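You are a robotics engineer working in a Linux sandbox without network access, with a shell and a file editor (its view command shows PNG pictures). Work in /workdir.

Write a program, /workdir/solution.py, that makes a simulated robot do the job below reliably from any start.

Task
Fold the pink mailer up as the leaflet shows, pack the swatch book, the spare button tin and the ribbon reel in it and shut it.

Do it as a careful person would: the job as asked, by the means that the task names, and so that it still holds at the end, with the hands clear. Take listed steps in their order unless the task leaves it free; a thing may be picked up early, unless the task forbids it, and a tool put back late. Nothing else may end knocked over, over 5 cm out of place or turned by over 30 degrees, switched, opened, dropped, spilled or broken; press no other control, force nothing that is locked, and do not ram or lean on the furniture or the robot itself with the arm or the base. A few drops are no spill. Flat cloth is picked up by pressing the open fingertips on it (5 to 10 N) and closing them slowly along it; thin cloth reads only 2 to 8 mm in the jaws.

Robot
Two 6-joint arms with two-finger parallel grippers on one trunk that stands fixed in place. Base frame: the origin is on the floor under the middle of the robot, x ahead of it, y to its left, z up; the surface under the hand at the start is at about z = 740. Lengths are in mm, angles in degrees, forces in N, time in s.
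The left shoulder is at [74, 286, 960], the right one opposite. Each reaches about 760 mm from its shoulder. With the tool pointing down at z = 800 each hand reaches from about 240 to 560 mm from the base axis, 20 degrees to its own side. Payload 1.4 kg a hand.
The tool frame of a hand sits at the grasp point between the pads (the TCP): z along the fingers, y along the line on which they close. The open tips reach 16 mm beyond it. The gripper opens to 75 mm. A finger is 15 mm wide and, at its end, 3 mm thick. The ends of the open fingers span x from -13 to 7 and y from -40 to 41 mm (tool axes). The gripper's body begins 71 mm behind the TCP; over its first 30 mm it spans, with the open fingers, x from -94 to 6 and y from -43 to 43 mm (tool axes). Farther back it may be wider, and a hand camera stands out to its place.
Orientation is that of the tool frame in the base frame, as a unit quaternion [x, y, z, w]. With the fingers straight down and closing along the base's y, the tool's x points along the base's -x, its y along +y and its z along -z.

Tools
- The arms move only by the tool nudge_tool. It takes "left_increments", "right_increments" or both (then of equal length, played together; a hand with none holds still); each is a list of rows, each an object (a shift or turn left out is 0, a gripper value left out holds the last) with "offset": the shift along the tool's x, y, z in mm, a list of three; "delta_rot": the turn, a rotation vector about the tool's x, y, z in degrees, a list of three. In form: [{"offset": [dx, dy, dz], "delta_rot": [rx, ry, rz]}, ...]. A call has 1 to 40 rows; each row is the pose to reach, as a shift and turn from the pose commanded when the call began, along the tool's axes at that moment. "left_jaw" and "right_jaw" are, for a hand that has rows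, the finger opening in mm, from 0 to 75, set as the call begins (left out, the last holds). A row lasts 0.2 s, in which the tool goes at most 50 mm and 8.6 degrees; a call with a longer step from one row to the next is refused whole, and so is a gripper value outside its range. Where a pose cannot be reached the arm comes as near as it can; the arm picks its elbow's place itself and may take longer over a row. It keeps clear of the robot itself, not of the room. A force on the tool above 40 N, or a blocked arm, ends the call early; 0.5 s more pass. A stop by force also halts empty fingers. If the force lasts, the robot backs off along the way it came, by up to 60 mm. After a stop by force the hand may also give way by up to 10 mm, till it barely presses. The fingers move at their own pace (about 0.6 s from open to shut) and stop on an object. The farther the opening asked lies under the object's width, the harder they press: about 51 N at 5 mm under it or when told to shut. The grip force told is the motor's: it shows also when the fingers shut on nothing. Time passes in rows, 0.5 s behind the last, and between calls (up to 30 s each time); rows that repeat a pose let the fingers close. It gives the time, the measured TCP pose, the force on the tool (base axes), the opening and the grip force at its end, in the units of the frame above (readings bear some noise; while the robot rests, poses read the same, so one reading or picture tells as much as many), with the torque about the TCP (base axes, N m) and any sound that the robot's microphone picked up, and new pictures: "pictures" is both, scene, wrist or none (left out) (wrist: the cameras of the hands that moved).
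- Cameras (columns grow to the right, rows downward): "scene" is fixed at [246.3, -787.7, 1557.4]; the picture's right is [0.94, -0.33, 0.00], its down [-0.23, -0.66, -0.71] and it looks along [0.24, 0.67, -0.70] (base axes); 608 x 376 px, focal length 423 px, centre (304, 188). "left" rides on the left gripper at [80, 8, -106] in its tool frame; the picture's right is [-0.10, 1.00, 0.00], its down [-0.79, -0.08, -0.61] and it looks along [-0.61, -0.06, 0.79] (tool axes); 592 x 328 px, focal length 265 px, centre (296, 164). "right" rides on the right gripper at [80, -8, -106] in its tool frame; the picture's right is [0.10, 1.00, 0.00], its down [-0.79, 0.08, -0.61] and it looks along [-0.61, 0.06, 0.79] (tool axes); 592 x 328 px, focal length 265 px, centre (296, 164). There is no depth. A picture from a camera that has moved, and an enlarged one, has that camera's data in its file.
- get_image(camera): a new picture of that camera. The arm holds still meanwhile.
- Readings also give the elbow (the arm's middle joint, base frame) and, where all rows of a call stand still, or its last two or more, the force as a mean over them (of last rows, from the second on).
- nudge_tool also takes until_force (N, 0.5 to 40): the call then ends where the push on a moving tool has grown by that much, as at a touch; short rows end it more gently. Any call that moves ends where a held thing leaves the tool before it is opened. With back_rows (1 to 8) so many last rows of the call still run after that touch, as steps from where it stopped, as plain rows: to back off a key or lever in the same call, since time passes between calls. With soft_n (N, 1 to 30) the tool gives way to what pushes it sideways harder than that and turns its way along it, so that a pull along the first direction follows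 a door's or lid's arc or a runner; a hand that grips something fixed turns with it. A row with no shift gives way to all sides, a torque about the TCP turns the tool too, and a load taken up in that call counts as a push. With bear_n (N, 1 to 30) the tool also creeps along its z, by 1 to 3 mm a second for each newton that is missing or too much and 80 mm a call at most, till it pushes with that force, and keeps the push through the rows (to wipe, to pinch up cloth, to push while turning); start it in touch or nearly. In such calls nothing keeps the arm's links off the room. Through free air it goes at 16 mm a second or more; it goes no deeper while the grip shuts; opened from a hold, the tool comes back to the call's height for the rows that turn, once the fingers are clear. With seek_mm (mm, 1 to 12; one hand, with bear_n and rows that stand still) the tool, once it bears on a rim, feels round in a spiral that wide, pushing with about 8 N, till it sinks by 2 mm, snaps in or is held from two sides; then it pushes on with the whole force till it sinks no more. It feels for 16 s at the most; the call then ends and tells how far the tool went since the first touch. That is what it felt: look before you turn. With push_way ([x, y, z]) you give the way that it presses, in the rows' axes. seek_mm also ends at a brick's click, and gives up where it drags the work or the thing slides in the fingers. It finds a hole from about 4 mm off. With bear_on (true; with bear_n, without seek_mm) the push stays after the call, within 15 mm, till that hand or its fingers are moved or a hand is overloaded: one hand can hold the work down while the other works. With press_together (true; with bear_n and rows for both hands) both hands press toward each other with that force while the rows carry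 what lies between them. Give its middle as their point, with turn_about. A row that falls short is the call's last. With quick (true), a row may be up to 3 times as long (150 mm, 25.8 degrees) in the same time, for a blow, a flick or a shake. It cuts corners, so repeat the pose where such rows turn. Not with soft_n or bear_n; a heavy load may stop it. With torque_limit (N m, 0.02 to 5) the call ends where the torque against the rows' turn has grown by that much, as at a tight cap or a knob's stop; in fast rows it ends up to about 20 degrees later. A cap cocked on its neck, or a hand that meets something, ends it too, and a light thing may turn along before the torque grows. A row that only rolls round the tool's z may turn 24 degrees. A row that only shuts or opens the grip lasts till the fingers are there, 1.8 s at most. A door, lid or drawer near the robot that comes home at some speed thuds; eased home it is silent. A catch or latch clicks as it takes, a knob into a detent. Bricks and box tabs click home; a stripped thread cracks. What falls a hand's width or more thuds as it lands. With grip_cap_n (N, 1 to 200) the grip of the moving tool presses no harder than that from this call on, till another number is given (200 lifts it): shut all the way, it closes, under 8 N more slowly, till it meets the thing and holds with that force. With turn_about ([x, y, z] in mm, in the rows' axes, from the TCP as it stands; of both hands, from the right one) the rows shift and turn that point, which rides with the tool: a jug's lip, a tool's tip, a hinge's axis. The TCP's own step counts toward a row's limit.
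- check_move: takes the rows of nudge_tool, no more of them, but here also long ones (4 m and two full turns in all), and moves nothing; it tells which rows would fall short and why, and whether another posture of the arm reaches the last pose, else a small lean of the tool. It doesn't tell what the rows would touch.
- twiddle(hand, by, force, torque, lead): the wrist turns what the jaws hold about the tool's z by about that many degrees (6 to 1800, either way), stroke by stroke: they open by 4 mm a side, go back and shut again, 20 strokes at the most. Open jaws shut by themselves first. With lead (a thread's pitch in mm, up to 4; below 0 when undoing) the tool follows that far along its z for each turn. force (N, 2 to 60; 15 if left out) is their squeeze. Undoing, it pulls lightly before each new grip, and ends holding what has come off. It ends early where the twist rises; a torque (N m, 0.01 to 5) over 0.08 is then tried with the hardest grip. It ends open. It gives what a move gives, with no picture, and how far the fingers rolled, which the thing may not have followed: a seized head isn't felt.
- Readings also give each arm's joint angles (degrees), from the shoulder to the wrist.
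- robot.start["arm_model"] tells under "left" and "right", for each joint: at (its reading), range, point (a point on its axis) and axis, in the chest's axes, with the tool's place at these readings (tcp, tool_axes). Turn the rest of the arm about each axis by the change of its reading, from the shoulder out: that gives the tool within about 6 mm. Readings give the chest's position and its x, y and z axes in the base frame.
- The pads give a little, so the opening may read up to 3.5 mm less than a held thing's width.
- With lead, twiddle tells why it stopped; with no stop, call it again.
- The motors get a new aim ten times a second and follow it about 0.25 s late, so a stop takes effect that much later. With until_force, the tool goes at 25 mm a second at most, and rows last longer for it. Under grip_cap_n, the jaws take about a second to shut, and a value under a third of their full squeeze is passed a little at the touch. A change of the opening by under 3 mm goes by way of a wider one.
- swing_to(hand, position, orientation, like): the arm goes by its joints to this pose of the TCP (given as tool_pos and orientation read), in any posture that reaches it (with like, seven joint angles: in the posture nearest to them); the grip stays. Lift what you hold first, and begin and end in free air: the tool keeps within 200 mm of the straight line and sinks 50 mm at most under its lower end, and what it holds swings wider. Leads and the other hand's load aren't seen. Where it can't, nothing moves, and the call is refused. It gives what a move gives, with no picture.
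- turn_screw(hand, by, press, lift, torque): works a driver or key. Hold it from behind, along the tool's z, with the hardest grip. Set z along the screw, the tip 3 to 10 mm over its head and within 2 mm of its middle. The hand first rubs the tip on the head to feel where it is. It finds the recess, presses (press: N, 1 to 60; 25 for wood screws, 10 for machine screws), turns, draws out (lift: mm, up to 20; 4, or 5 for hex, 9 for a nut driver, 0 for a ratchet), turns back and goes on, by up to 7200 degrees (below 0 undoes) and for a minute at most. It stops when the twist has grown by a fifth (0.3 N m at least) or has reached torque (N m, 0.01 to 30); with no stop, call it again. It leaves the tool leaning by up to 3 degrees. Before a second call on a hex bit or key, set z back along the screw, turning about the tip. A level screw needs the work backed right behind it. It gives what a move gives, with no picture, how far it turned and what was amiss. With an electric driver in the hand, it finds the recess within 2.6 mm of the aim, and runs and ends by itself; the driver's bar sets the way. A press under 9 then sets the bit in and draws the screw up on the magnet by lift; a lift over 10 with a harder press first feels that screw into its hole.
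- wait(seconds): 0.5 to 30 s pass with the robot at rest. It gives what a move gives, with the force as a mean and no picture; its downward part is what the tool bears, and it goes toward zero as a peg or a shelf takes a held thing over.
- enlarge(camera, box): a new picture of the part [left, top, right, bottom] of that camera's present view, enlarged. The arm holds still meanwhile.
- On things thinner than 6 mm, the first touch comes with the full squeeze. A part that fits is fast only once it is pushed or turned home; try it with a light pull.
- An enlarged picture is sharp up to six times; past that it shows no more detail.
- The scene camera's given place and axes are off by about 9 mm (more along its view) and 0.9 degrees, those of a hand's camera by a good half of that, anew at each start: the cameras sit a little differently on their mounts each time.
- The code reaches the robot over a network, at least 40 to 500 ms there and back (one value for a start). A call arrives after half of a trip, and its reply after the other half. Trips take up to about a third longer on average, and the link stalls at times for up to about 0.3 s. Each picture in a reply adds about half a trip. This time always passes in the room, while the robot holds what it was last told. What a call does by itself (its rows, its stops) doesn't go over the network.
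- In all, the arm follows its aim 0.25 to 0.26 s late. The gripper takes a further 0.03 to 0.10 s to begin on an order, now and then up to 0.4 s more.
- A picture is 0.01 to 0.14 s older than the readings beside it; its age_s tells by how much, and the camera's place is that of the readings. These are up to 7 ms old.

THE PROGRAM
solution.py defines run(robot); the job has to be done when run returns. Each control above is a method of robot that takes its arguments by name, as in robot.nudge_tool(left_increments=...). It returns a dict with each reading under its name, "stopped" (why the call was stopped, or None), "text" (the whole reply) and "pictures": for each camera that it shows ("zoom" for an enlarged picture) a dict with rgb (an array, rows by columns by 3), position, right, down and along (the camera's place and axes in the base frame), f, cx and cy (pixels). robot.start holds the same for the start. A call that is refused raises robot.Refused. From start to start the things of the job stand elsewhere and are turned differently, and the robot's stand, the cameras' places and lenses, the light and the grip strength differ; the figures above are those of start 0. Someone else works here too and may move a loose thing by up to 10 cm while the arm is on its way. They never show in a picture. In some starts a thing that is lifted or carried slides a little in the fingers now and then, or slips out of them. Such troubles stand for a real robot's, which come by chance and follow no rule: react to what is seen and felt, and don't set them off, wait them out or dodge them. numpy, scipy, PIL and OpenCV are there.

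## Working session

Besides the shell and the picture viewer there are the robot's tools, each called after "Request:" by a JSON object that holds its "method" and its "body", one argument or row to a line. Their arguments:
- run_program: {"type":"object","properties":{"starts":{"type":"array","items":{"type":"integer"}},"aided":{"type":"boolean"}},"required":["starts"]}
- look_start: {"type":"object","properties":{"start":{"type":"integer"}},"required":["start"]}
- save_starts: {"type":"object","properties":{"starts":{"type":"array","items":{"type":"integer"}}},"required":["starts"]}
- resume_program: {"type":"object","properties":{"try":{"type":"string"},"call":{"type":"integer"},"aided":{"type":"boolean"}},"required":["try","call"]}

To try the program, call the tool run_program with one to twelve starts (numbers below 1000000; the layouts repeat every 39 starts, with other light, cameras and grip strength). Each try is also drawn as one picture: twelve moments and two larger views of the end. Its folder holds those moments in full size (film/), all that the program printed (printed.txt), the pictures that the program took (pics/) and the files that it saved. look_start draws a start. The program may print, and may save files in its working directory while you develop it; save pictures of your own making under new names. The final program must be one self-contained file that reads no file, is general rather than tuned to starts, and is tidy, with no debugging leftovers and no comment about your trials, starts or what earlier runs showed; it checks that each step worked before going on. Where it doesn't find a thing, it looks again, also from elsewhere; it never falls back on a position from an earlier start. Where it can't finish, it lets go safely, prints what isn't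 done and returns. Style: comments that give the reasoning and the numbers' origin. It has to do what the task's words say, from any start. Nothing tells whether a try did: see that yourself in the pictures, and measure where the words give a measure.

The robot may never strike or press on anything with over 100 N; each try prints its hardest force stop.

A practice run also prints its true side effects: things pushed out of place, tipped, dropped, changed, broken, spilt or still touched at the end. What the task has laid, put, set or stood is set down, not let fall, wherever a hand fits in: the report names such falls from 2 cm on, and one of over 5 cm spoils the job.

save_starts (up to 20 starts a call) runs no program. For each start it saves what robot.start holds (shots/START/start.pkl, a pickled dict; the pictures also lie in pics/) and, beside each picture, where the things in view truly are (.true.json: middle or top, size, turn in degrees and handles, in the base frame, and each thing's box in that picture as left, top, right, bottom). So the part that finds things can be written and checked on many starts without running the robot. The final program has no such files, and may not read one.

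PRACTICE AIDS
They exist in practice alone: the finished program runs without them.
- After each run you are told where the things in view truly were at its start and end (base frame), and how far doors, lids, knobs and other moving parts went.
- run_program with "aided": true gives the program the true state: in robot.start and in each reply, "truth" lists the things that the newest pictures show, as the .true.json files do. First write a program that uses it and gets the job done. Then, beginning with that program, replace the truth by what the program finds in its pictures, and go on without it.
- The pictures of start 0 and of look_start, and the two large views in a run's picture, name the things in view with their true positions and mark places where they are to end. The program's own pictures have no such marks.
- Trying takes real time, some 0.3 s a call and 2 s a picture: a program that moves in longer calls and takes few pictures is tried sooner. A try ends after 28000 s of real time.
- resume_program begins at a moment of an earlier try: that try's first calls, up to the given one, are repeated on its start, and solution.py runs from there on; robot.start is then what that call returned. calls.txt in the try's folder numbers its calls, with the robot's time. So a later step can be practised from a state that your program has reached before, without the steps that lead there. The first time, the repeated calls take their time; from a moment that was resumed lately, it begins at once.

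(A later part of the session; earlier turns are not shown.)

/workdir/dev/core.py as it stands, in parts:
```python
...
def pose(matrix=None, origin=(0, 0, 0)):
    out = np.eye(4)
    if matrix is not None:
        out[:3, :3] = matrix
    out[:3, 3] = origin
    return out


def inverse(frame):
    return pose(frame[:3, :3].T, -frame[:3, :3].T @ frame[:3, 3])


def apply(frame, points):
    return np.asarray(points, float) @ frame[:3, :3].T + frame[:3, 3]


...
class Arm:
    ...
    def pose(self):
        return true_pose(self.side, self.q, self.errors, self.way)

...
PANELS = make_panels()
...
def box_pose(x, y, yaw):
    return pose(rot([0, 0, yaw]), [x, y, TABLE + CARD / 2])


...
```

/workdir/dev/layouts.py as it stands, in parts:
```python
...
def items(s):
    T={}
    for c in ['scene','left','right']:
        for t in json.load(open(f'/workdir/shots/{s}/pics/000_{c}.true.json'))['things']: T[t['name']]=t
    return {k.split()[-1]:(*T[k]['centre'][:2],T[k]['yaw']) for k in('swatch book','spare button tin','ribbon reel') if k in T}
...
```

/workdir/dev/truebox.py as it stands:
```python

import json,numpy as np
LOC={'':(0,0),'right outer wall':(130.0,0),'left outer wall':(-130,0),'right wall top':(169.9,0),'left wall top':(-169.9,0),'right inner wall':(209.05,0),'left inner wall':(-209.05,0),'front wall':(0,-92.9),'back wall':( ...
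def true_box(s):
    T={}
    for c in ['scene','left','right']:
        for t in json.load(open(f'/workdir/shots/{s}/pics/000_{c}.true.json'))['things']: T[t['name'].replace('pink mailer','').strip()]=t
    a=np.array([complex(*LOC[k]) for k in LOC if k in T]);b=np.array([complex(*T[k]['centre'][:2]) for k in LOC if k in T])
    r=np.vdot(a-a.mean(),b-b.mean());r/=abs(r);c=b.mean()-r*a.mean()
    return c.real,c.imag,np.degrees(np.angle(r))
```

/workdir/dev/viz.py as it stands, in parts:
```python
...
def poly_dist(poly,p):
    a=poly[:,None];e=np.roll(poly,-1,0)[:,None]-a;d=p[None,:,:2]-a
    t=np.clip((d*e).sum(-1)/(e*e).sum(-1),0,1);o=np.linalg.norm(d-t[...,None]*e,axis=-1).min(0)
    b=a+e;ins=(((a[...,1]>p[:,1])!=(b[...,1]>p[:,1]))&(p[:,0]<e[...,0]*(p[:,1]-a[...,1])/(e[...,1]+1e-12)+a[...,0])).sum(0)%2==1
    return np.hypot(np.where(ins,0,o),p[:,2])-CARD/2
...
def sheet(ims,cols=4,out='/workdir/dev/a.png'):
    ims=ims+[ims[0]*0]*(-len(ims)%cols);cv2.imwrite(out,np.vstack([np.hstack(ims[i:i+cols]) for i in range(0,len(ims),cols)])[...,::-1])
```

```bash
cd /workdir; cat dev/viz.py dev/dry.py dev/rect2.py; ls runs/064*/ ; ls shots/0 shots/0/pics; python3 -c "
import json;d=json.load(open('shots/0/pics/000_scene.true.json'));print(json.dumps(d)[:3000])"
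```

```text
"""offline shapes, clearances, drawing"""
from core import *
from scipy.spatial import ConvexHull,cKDTree
def box(x,y,z): return np.array([[a,b,c] for a in x for b in y for c in z],float)
def cyl(p,q,r,r2=None,n=12):
    p,q=np.array(p,float),np.array(q,float);d=unit(q-p);u=unit(np.cross(d,EX if abs(d[0])<.8 else EY));v=np.cross(d,u);t=np.linspace(0,2*np.pi,n,endpoint=False)[:,None]
    c=np.cos(t)*u+np.sin(t)*v;return np.r_[p+r*c,q+(r2 or r)*c]
def hand_parts(side,jaw):
    P={}
    for s in(1,-1):
        j=jaw/2
        a=[[x,s*(j+t*k),z] for z,x0,t in((16,-6.5,2.2),(-14,-33,7.5)) for x in(x0,6) for k in(0,1)]
        b=[[x,s*(j+t*k),z] for z,x0,t in((-14,-33,7.5),(-64,-77,22),(-71,-80,22)) for x in(x0,6) for k in(0,1)]
        P['tip%+d'%s]=np.array(a);P['fin%+d'%s]=np.array(b)
    P['rail']=box((-88,0),(-43,43),(-71,-90))
    P['body']=cyl((-44,0,-85),(-44,0,-135),36)
    P['knuckle']=box((-75,-12),(-32,32),(-135,-196))
    X=camera_mount(side,np.zeros(35));P['cam']=apply(X,box((-14,14),(-14,14),(-26,2)))
    P['stalk']=cyl((-10,0,-106),apply(X,[0,0,-12]),6,n=6)
    return P
def arm_parts(side,q,jaw,errors=None):
    T,at,ax=chain(side,q);C=np.eye(4) if errors is None else true_pose(side,q,errors)@inverse(T)
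    P={k:apply(C@T,v) for k,v in hand_parts(side,jaw).items()}
    P['wristlink']=apply(C,cyl(at[3],at[4],30));P['wristmotor']=apply(C,cyl(at[3]-35*ax[3],at[3]+35*ax[3],33))
    P['kmotor']=apply(C,cyl(at[4]-25*ax[4],at[4]+90*ax[4]*-side*-1,32))
    fd=rot([0,0,-side*q[0]])@rot([0,q[1]+q[2]-90,0])
    P['fore']=cyl(at[2]+60*fd[:,2],at[3],32);P['elbow']=cyl(at[2]-40*ax[2],at[2]+40*ax[2],45);P['upper']=cyl(at[1],at[2],36)
    return P
def surface(v,step=6):
    h=ConvexHull(v,qhull_options='QJ');out=[v]
    for t in h.simplices:
        a,b,c=v[t];n=int(max(np.linalg.norm(a-b),np.linalg.norm(a-c),np.linalg.norm(c-b))/step)+1
        i,j=np.mgrid[0:n+1,0:n+1];m=i+j<=n;out.append(a+(b-a)*i[m][:,None]/n+(c-a)*j[m][:,None]/n)
    p=np.concatenate(out);_,k=np.unique(np.round(p/(step*.7)),axis=0,return_index=True);return np.r_[v,p[k]]
_c={}
def arm_cloud(side,q,jaw):
    key=(side,round(jaw))
    if key not in _c: _c[key]={k:surface(v,3 if k[:3] in('tip','fin') else 7) for k,v in hand_parts(side,jaw).items()}
    T,at,ax=chain(side,q);P={k:apply(T,v) for k,v in _c[key].items()}
    def tube(p,q_,r,n): 
        c=cyl(p,q_,r);return np.concatenate([c[:12]+(c[12:]-c[:12])*t for t in np.linspace(0,1,n)])
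    fd=rot([0,0,-side*q[0]])@rot([0,q[1]+q[2]-90,0])
    P['wristlink']=np.r_[tube(at[3],at[4],30,6),tube(at[3]-35*ax[3],at[3]+35*ax[3],33,5),tube(at[4]-25*ax[4],at[4]+90*ax[4]*side,32,7)]
    P['fore']=tube(at[2]+60*fd[:,2],at[3],32,18)
    return P
def poly_dist(poly,p):
    a=poly[:,None];e=np.roll(poly,-1,0)[:,None]-a;d=p[None,:,:2]-a
    t=np.clip((d*e).sum(-1)/(e*e).sum(-1),0,1);o=np.linalg.norm(d-t[...,None]*e,axis=-1).min(0)
    b=a+e;ins=(((a[...,1]>p[:,1])!=(b[...,1]>p[:,1]))&(p[:,0]<e[...,0]*(p[:,1]-a[...,1])/(e[...,1]+1e-12)+a[...,0])).sum(0)%2==1
    return np.hypot(np.where(ins,0,o),p[:,2])-CARD/2
def clear(cloud,M,ang,skip=(),lim=15):
    """{(part,panel):gap} below lim"""
    F=panel_frames(ang);out={}
    for k,p in cloud.items():
        z=p[:,2].min()-TABLE
        if z<lim and not k.startswith('tip'): out[k,'table']=z
        for n,pan in PANELS.items():
            if k.startswith('tip') and any(n.startswith(s) for s in skip): continue
            l=apply(inverse(M@F[n]),p);l=l[abs(l[:,2])<lim+2]
            if len(l):
                d=poly_dist(pan.outline,l).min()
                if d<lim: out[k,n]=d
    return out
def apart(a,b):
    t=cKDTree(np.concatenate(list(b.values())));r={k:t.query(v)[0].min() for k,v in a.items()};k=min(r,key=r.get);return r[k],k
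def mailer_parts(M,ang):
    F=panel_frames(ang);return {n:apply(M@F[n],np.c_[p.outline,np.zeros(len(p.outline))]) for n,p in PANELS.items()}
def draw(arms,M,ang,view=(-60,30),centre=None,size=(420,320),scale=.6,label=''):
    """z-buffered orthographic view; view=(azimuth of the eye, elevation)"""
    az,el=view;e=np.array([cosd(el)*cosd(az),cosd(el)*sind(az),sind(el)]);r=unit(np.cross(EZ,e));u=np.cross(e,r)
    c=M[:3,3]+[0,0,90] if centre is None else np.array(centre);W,H=size
    im=np.full((H,W,3),235,'u1');zb=np.full((H,W),-1e9);Y,X=np.mgrid[0:H,0:W]
    def face(v,col,edge=False):
        p=np.c_[(v-c)@r*scale+W/2,H/2-(v-c)@u*scale,(v-c)@e];m=np.zeros((H,W),'u1');pp=np.round(p[:,:2]*8).astype('i4');cv2.fillPoly(m,[pp],1,shift=3)
        n=np.cross(v-v.mean(0),np.roll(v,-1,0)-v.mean(0)).sum(0);n/=np.linalg.norm(n)+1e-9
        if edge: cv2.polylines(m,[pp],True,2,shift=3)
        k=np.nonzero(m)
        if not len(k[0]): return
        A=np.linalg.lstsq(np.c_[p[:,:2],np.ones(len(p))],p[:,2],rcond=None)[0];z=np.clip(A[0]*k[1]+A[1]*k[0]+A[2],p[:,2].min(),p[:,2].max());ok=z>zb[k]
        k=(k[0][ok],k[1][ok]);zb[k]=z[ok];im[k]=np.array(col)*(.55+.45*abs(n@unit(e+.6*u+.3*r)))*np.where(m[k]==2,.5,1)[:,None]
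    face(np.array([[185,-600,739],[850,-600,739],[850,650,739],[185,650,739.]]),(215,185,140))
    for n,v in mailer_parts(M,ang).items(): face(v,(245,150,175),True)
    for side,q,jaw in arms:
        for k,v in arm_parts(side,q,jaw).items():
            for t in ConvexHull(v,qhull_options='QJ').simplices: face(v[t],(110,130,200) if side>0 else (110,180,120))
    cv2.putText(im,label,(3,13),0,.45,(0,0,0));return im
def sheet(ims,cols=4,out='/workdir/dev/a.png'):
    ims=ims+[ims[0]*0]*(-len(ims)%cols);cv2.imwrite(out,np.vstack([np.hstack(ims[i:i+cols]) for i in range(0,len(ims),cols)])[...,::-1])
"""kinematic dry run: reach, stand, leaflet, table, hand-hand"""
from plan import *
import core,sys
Top=[c for c in vars(core).values() if isinstance(c,type) and issubclass(c,Robot)][-1]
class Dry(Top):
    def __init__(s,box,ang=None):
        s.arms={}
        for n,sd in SIDES.items():
            T=hand_pose([330,400*sd,930],-35*sd);s.arms[n]=Arm(n,{n+'_orientation':Rotation.from_matrix(T[:3,:3]).as_quat(),n+'_tool_pos':T[:3,3],n+'_opening':0,n+'_joint angles':[0]*7})
        s.left,s.right=s.arms['left'],s.arms['right'];s.box=box;s.sounds=[];s.angles=dict(ang or {});s.k=0;s.ims=[];s.state=None;s.rows=0;s.card=False
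    def line(s,arm,stations,step=25,turn=6,push=(0,0,0)):
        out=[];last=arm.target
        for st in stations:
            g=st[0] if isinstance(st,tuple) else st;far,an=distance(last,g);n=max(1,int(max(far/25,an/8))+1)
            for t in np.arange(1,n+1)/n: out.append((between(last,g,t),np.array(st[1] if isinstance(st,tuple) else push,float)))
            last=g
        s.bad=[(arm.room(T,F),apply(inverse(s.box),apply(T,[0,0,TIP])),arm.solve(T)[0]) for T,F in out]
        return [b[2] for b in s.bad]
    def swing(s,arm,goal,**o):
        q=arm.solve(goal)[0];n=int(abs(q-arm.goal).max()/5)+1;s.play({arm:[arm.goal+(q-arm.goal)*(k+1)/n for k in range(n)]},swing=True)
    def play(s,rows,jaws=None,rest=0,swing=False,**o):
        s.k+=1;fr=sys._getframe();
        while fr.f_code.co_name in('play','move','swing','grip','rise','park','hold','press_on'): fr=fr.f_back
        for a,j in (jaws or {}).items(): a.jaw=a.opening=j
        for a,path in rows.items():
            b=s.left if a is s.right else s.right;ot=cKDTree(np.concatenate(list(arm_cloud(b.side,b.q,b.jaw).values())));w={}
            for q in path:
                T=chain(a.side,q)[0];cl=arm_cloud(a.side,q,a.jaw);P=np.concatenate(list(cl.values()));tip=apply(inverse(s.box),apply(T,[0,0,TIP])).round()
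                c={'room':(a.room(T) if swing else 99,8),'other':(ot.query(P[::3],distance_upper_bound=50)[0].min(),20),'leaflet':(room_gap(cl)[1],15),'table':(min(v[:,2].min() for k,v in cl.items() if k[:3] not in('tip','fin'))-TABLE,10)}
                if swing or s.card:
                    for k,v in clear(cl,s.box,s.angles,() if swing else ('',),15).items():
                        if not swing and k[1] not in getattr(s,'only',PANELS): continue
                        if swing or k[0][:3]!='fin' or v<1: c['/'.join(k)]=(v,12 if k[0][:3]!='fin' or swing else 1)
                for k,(v,lim) in c.items():
                    if v<lim and v<w.get(k,(99,))[0]: w[k]=(round(v),tip)
            if not swing and hasattr(s,'bad'):
                m=min(s.bad,key=lambda t:t[0])
                if m[0]<8: w['room']=(round(m[0]),m[1].round(),m[2].round())
                del s.bad
            if w: print(f'{fr.f_code.co_name}:{fr.f_lineno} {a.name[0]}',*[f'{k} {v[0]}@{v[1]}'+(f' q{v[2]}' if len(v)>2 else '') for k,v in sorted(w.items(),key=lambda t:t[1][0])[:4]])
            a.goal=a.aim=a.q=path[-1]
    def press_on(s,*a,**k): return True
    def see(s,*a): pass
    def look(s,*a): pass
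    def clicks(s): return 2
    def ckpt(s,*a): pass
    def snap(s,view=(200,35)): s.ims.append(draw([(a.side,a.q,a.jaw) for a in s.arms.values()],s.box,s.angles,view,size=(310,250),scale=.5,label=str(len(s.ims))))
import pickle,sys
from viz import *
ims=[]
for s in map(int,sys.argv[1:]):
    c=pickle.load(open(f'/workdir/shots/{s}/start.pkl','rb'))['pictures']['scene']
    k=4.5
    Y,X=np.meshgrid(np.arange(750,-650,-k),np.arange(900,100,-k));P=np.dstack([X,Y,X*0+740])-c['position'];z=P@c['along']
    im=cv2.remap(c['rgb'],(P@c['right']/z*c['f']+c['cx']).astype('f4'),(P@c['down']/z*c['f']+c['cy']).astype('f4'),1)
    for x in(200,400,600): cv2.line(im,(0,int((900-x)/k)),(999,int((900-x)/k)),(0,0,255))
    for y in(-400,-200,0,200,400): cv2.line(im,(int((750-y)/k),0),(int((750-y)/k),999),(0,0,255))
    cv2.putText(im,str(s),(3,13),0,.5,(255,255,0));ims.append(im)
sheet(ims,4)
calls.txt
film
film.png
log.pkl
log.txt
pics
printed.txt
solution.py
stops.pkl
shots/0:
pics
start.pkl

shots/0/pics:
000_left.json
000_left.png
000_left.true.json
000_right.json
000_right.png
000_right.true.json
000_scene.json
000_scene.png
000_scene.true.json
{"time_s": 0.0, "things": [{"name": "pink mailer", "centre": [308.0, -106.0, 741.0], "size": [186.0, 113.0, 3.0], "yaw": -66.0, "tilt": 0, "foot_top_z": [740.0, 743.0], "box": [199, 202, 282, 272]}, {"name": "swatch book", "centre": [437.0, 315.0, 748.0], "size": [85.0, 52.0, 16.0], "yaw": -179.0, "tilt": 0, "foot_top_z": [740.0, 756.0]}, {"name": "pink mailer inside", "top": [312.0, -104.0, 743.0], "size": [142.0, 86.0], "yaw": -66.0}, {"name": "spare button tin", "centre": [501.0, -237.0, 748.0], "size": [46.0, 46.0, 16.0], "yaw": -41.0, "tilt": 0, "foot_top_z": [740.0, 756.0], "box": [323, 245, 342, 264]}, {"name": "ribbon reel", "centre":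 [426.0, -396.0, 748.0], "size": [48.0, 48.0, 16.0], "yaw": 37.0, "tilt": 0, "foot_top_z": [740.0, 756.0], "box": [315, 311, 339, 337]}, {"name": "pink mailer right outer wall", "centre": [361.0, -225.0, 741.0], "moves": "turns", "axis": [-0.92, -0.4, 0.0], "pivot": [346.0, -191.0, 741.0], "now": -0.0, "shut_open": [90.0, 0.0], "box": [244, 245, 303, 293]}, {"name": "pink mailer right front ear", "centre": [271.0, -248.0, 741.0], "handles": [[282.0, -264.0, 741.0]], "moves": "turns", "axis": [-0.92, -0.4, 0.0], "pivot": [259.0, -226.0, 741.0], "now": -0.0, "shut_open": [90.0, 0.0], "box": [217, 271, 255, 300]}, {"name": "pink mailer right wall top", "centre": [377.0, -261.0, 741.0], "moves": "turns", "axis": [-0.92, -0.4, 0.0], "pivot": [375.0, -258.0, 741.0], "now": 0.0, "shut_open": [90.0, 0.0], "box": [265, 264, 303, 294]}, {"name": "pink mailer right inner wall", "centre": [392.0, -297.0, 741.0], "handles": [[404.0, -323.0, 741.0]], "moves": "turns", "axis": [-0.92, -0.4, 0.0], "pivot": [378.0, -264.0, 741.0], "now": 0.0, "shut_open": [90.0, 0.0], "box": [267, 266, 324, 315]}, {"name": "pink mailer left wall top", "centre": [240.0, 50.0, 741.0], "moves": "turns", "axis": [0.92, 0.4, 0.0], "pivot": [242.0, 46.0, 741.0], "now": 0.0, "shut_open": [90.0, 0.0], "box": [184, 187, 219, 207]}, {"name": "pink mailer front wall", "centre": [223.0, -143.0, 741.0], "moves": "turns", "axis": [-0.4, 0.92, 0.0], "pivot": [257.0, -129.0, 741.0], "now": -0.0, "shut_open": [90.0, 0.0], "box": [176, 225, 243, 289]}, {"name": "pink mailer left outer wall", "centre": [256.0, 13.0, 741.0], "moves": "turns", "axis": [0.92, 0.4, 0.0], "pivot": [271.0, -20.0, 741.0], "now": -0.0, "shut_open": [90.0, 0.0], "box": [183, 188, 236, 224]}, {"name": "pink mailer right back ear", "centre": [439.0,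 -175.0, 741.0], "handles": [[443.0, -194.0, 741.0]], "moves": "turns", "axis": [-0.92, -0.4, 0.0], "pivot": [430.0, -151.0, 741.0], "now": 0.0, "shut_open": [90.0, 0.0], "box": [282, 229, 313, 256]}, {"name": "pink mailer left inner wall", "centre": [224.0, 86.0, 741.0], "handles": [[213.0, 112.0, 741.0]], "moves": "turns", "axis": [0.92, 0.4, 0.0], "pivot": [239.0, 53.0, 741.0], "now": 0.0, "shut_open": [90.0, 0.0], "box": [171, 180, 218, 206]}, {"name": "pink mailer left back ear", "centre": [346.0, 36.0, 741.0], "handles": [[335.0, 52.0, 74
```

```bash
cd /workdir; python3 - <<'E'
import pickle,numpy as np,cv2
rows=[]
for s in (0,5,22):
    P=pickle.load(open(f'shots/{s}/start.pkl','rb'))['pictures']
    rows.append(np.hstack([cv2.copyMakeBorder(P[c]['rgb'],0,376-P[c]['rgb'].shape[0],0,0,0) for c in('scene','left','right')]))
cv2.imwrite('dev/a.png',np.vstack(rows)[...,::-1])
E
```

```text
(no output)
```

View /workdir/dev/a.png

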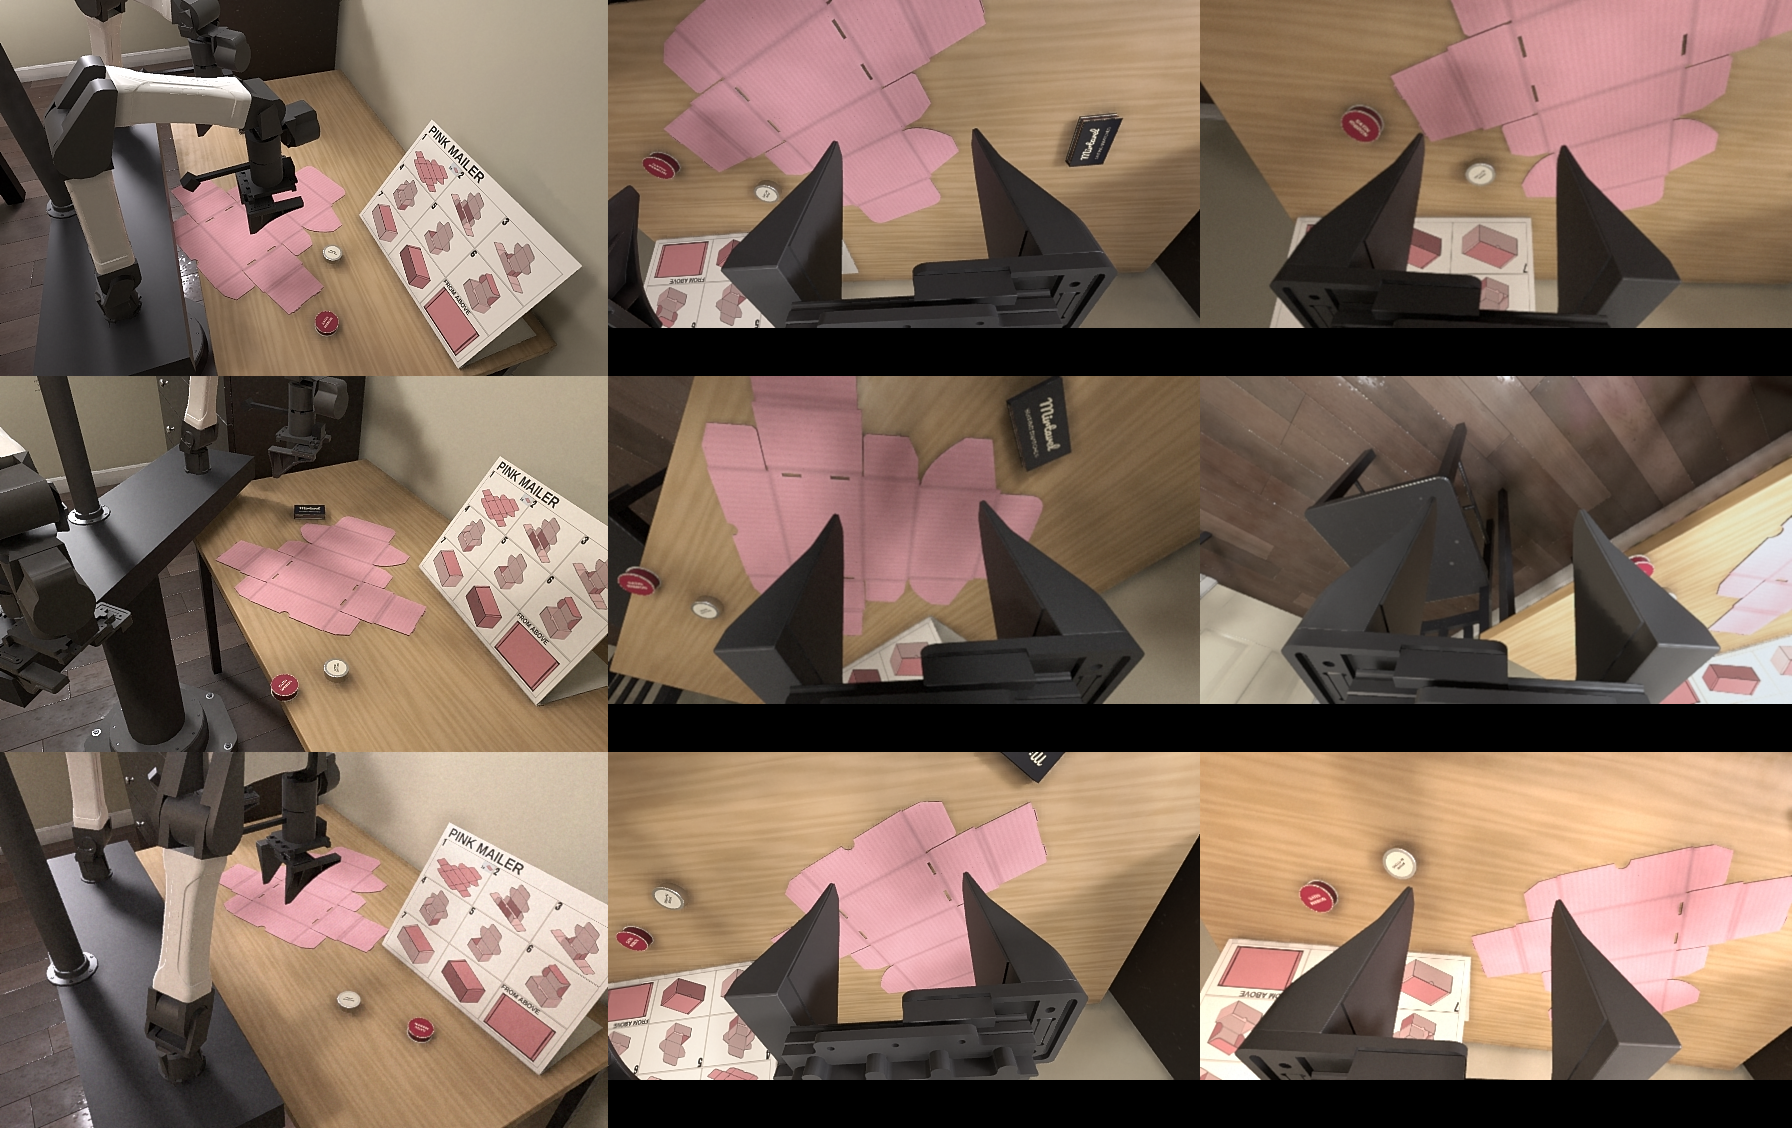

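```bash
cd /workdir/dev; cat > t2.py <<'E'
import pickle,sys
from viz import *
ims=[]
for s in range(39):
    c=pickle.load(open(f'/workdir/shots/{s}/start.pkl','rb'))['pictures']['scene']
    k=6
    Y,X=np.meshgrid(np.arange(750,-700,-k),np.arange(1000,50,-k));P=np.dstack([X,Y,X*0+740])-c['position'];z=P@c['along']
    im=cv2.remap(c['rgb'],(P@c['right']/z*c['f']+c['cx']).astype('f4'),(P@c['down']/z*c['f']+c['cy']).astype('f4'),1)
    for x in(200,400,600,800):
      for y in(-400,-200,0,200,400,600): cv2.circle(im,(int((750-y)/k),int((1000-x)/k)),1,(0,0,255),-1)
    cv2.putText(im,str(s),(3,13),0,.5,(255,255,0));ims.append(im)
sheet(ims,7)
E
python3 t2.py
```

```text
(no output)
```

View /workdir/dev/a.png

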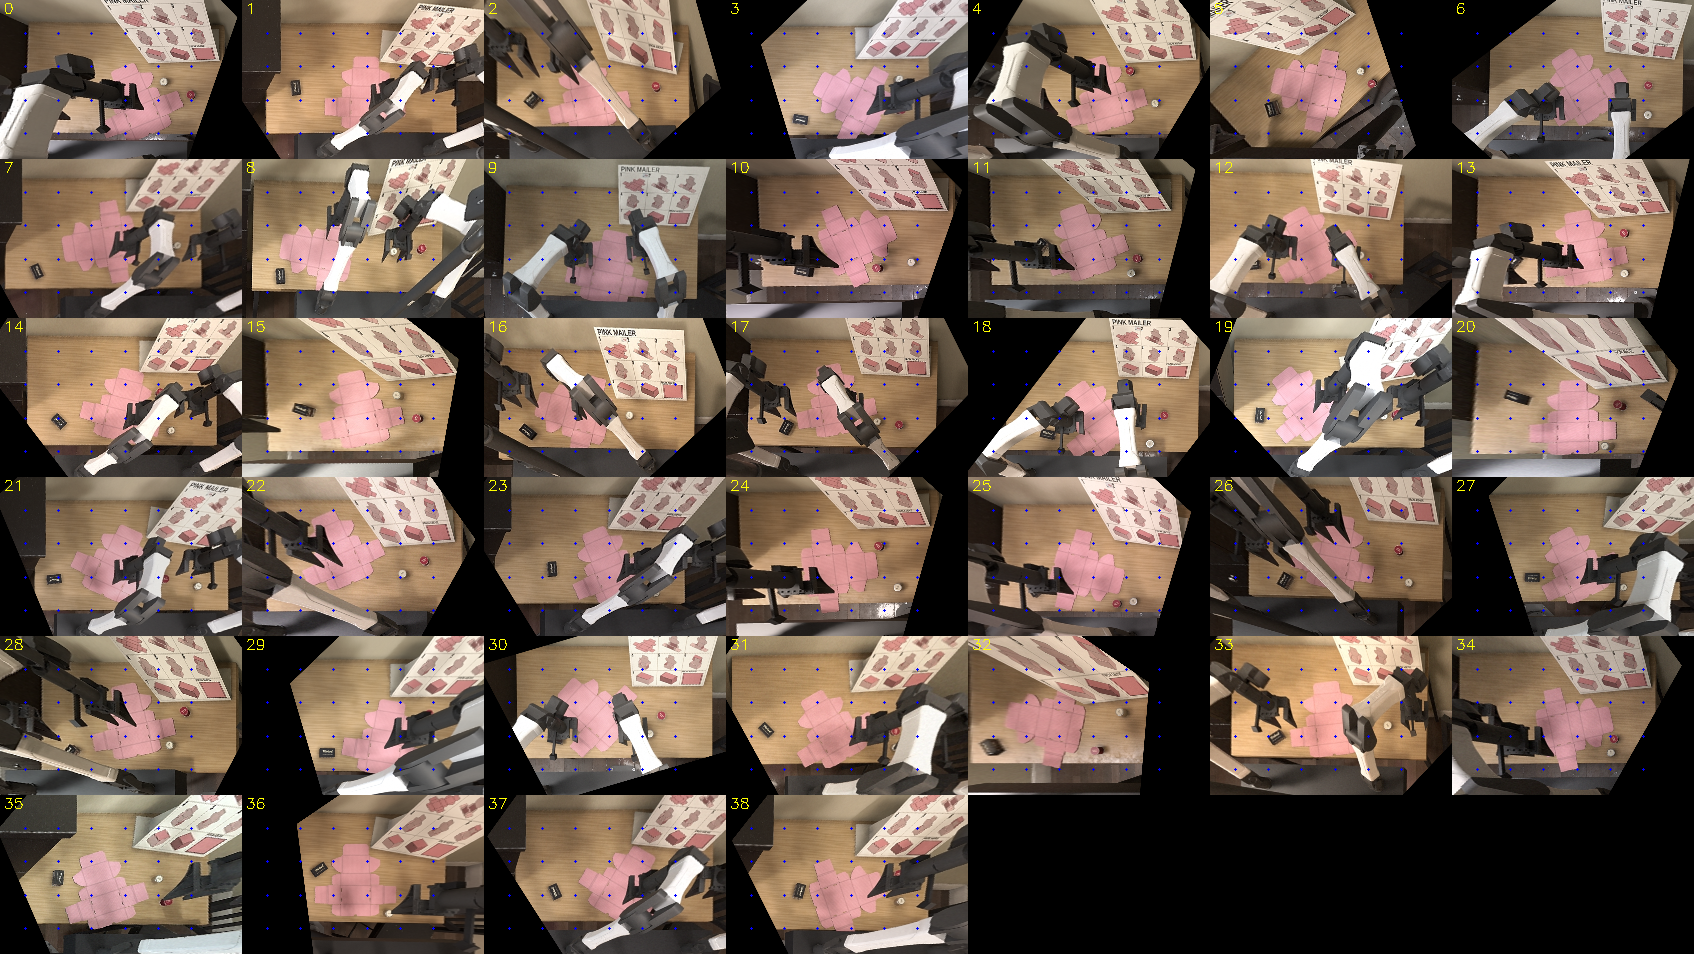

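```bash
cd /workdir/dev; cat > t2.py <<'E'
import pickle,sys
from viz import *
from truebox import true_box
out=[]
for s in range(39):
    S=pickle.load(open(f'/workdir/shots/{s}/start.pkl','rb'));M=box_pose(*true_box(s))
    if s in(0,5): print(s,S['chest position'],S['chest axes'],[k for k in S['pictures']['left']],S['pictures']['scene']['f'])
    for n,c in S['pictures'].items():
        C=pose(np.c_[c['right'],c['down'],c['along']],c['position'])
        Y,X=np.meshgrid(np.arange(-220,400,4.),np.arange(-340,340,4.));P=np.dstack([X,Y,X*0]).reshape(-1,3)
        d=np.min([poly_dist(p.outline,P) for p in PANELS.values()],0)
        q=apply(inverse(M)@np.eye(4),[0,0,0]);W=apply(M,P);u=apply(inverse(C),W);z=u[:,2];u=(u[:,:2]/u[:,2:]*c['f']+[c['cx'],c['cy']]).astype(int)
        H,Wd,_=c['rgb'].shape;ok=(z>0)&(u[:,0]>=0)&(u[:,0]<Wd)&(u[:,1]>=0)&(u[:,1]<H)
        col=np.zeros((len(P),3));col[ok]=c['rgb'][u[ok,1],u[ok,0]];ok&=col[:,0]>110
        a=ok&(abs(P[:,0])<80)&(P[:,1]>-80)&(P[:,1]<240);b=ok&(d>45)&(d<90)&(W[:,0]>230)
        if a.sum()>100 and b.sum()>100: out.append((s,n,np.median(col[a],0),np.median(col[b],0)))
pk=np.array([o[2] for o in out]);wd=np.array([o[3] for o in out])
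F={'pinkness':lambda c:(c[:,0]+c[:,2]-2*c[:,1])/(c.sum(1)+30),'b-g':lambda c:(c[:,2]-c[:,1])/(c[:,2]+c[:,1]+20),'r-g':lambda c:(c[:,0]-c[:,1])/(c[:,0]+c[:,1]+20),'lum':lambda c:c.mean(1)}
np.set_printoptions(precision=3,suppress=True,linewidth=200)
for k,f in F.items():
    print(k,'pink',np.percentile(f(pk),[0,3,10,50,90,100]),'wood',np.percentile(f(wd),[0,10,50,90,97,100]),'diff',np.percentile(f(pk)-f(wd),[0,3,10,50,100]))
for i in np.argsort(F['pinkness'](pk))[:8]: print(out[i])
E
python3 t2.py
```

```text
0 [-0.0, -0.1, 960.0] [[1.0, 0.0, 0.0], [0.0, 1.0, 0.0], [0.0, 0.0, 1.0]] ['position', 'right', 'down', 'along', 'f', 'cx', 'cy', 'age_s', 'rgb'] 422.7
5 [0.0, 0.0, 959.9] [[1.0, -0.0002, 0.0], [0.0002, 1.0, 0.0], [0.0, 0.0, 1.0]] ['position', 'right', 'down', 'along', 'f', 'cx', 'cy', 'age_s', 'rgb'] 496.9
pinkness pink [0.028 0.079 0.1   0.114 0.124 0.141] wood [-0.042 -0.027 -0.013  0.003  0.01   0.022] diff [0.058 0.098 0.111 0.128 0.141]
b-g pink [-0.028 -0.014 -0.007  0.01   0.03   0.048] wood [-0.178 -0.161 -0.144 -0.118 -0.099 -0.086] diff [0.099 0.127 0.14  0.155 0.167]
r-g pink [0.03  0.108 0.127 0.154 0.172 0.188] wood [0.038 0.071 0.096 0.111 0.126 0.133] diff [-0.032  0.027  0.046  0.059  0.082]
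lum pink [137.333 143.813 153.267 173.    202.267 222.333] wood [100.667 115.533 133.    157.467 171.413 201.167] diff [13.333 22.333 27.267 41.333 71.   ]
(33, 'right', array([230., 208., 205.]), array([220., 186., 135.]))
(5, 'right', array([227., 213., 222.]), array([224. , 207. , 172.5]))
(22, 'right', array([255., 205., 207.]), array([241., 191., 146.]))
(15, 'left', array([254., 198., 194.]), array([192., 159., 109.]))
(15, 'right', array([226., 183., 191.]), array([159., 139., 103.]))
(38, 'right', array([243., 187., 186.]), array([202., 166., 121.]))
(15, 'scene', array([253., 192., 189.]), array([188., 154., 111.]))
(30, 'right', array([255., 197., 201.]), array([219., 178., 135.]))
```

```bash
cd /workdir; python3 - <<'E'
import pickle,glob
for d in sorted(glob.glob('runs/0[3-6]*')):
    try: L=pickle.load(open(d+'/log.pkl','rb'))
    except Exception as e: continue
    h=[(i,k) for i,r in L.items() if r.get('tool')=='get_image' for k in r['pictures'] if k!='scene']
    if h: print(d,h[:8],len(h))
E
python3 dev/show.py -s 1 -c 3 61 | cut -c1-400; du -sh runs
```

```text
runs/032_start16 [(63, 'right')] 1
runs/033_start16 [(63, 'right'), (65, 'right'), (67, 'right'), (69, 'right'), (77, 'right'), (79, 'right')] 6
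runs/034_start16 [(63, 'right'), (65, 'right'), (67, 'right'), (69, 'right'), (74, 'right'), (76, 'right'), (81, 'right'), (83, 'right')] 16
runs/035_start16 [(64, 'right'), (74, 'right'), (78, 'right'), (88, 'left')] 4
runs/053_start16 [(248, 'right'), (261, 'right')] 2
runs/058_start16 [(317, 'left'), (322, 'left'), (327, 'left'), (332, 'left'), (337, 'left'), (342, 'left')] 6
runs/061_start16 [(319, 'left'), (329, 'left'), (343, 'right'), (357, 'right')] 4
['316 zoom', '319 left', '329 left', '340 zoom', '343 right', '354 zoom', '357 right', '368 zoom', '369 zoom', '378 zoom', '380 zoom', '382 zoom']
1.1G	runs
```

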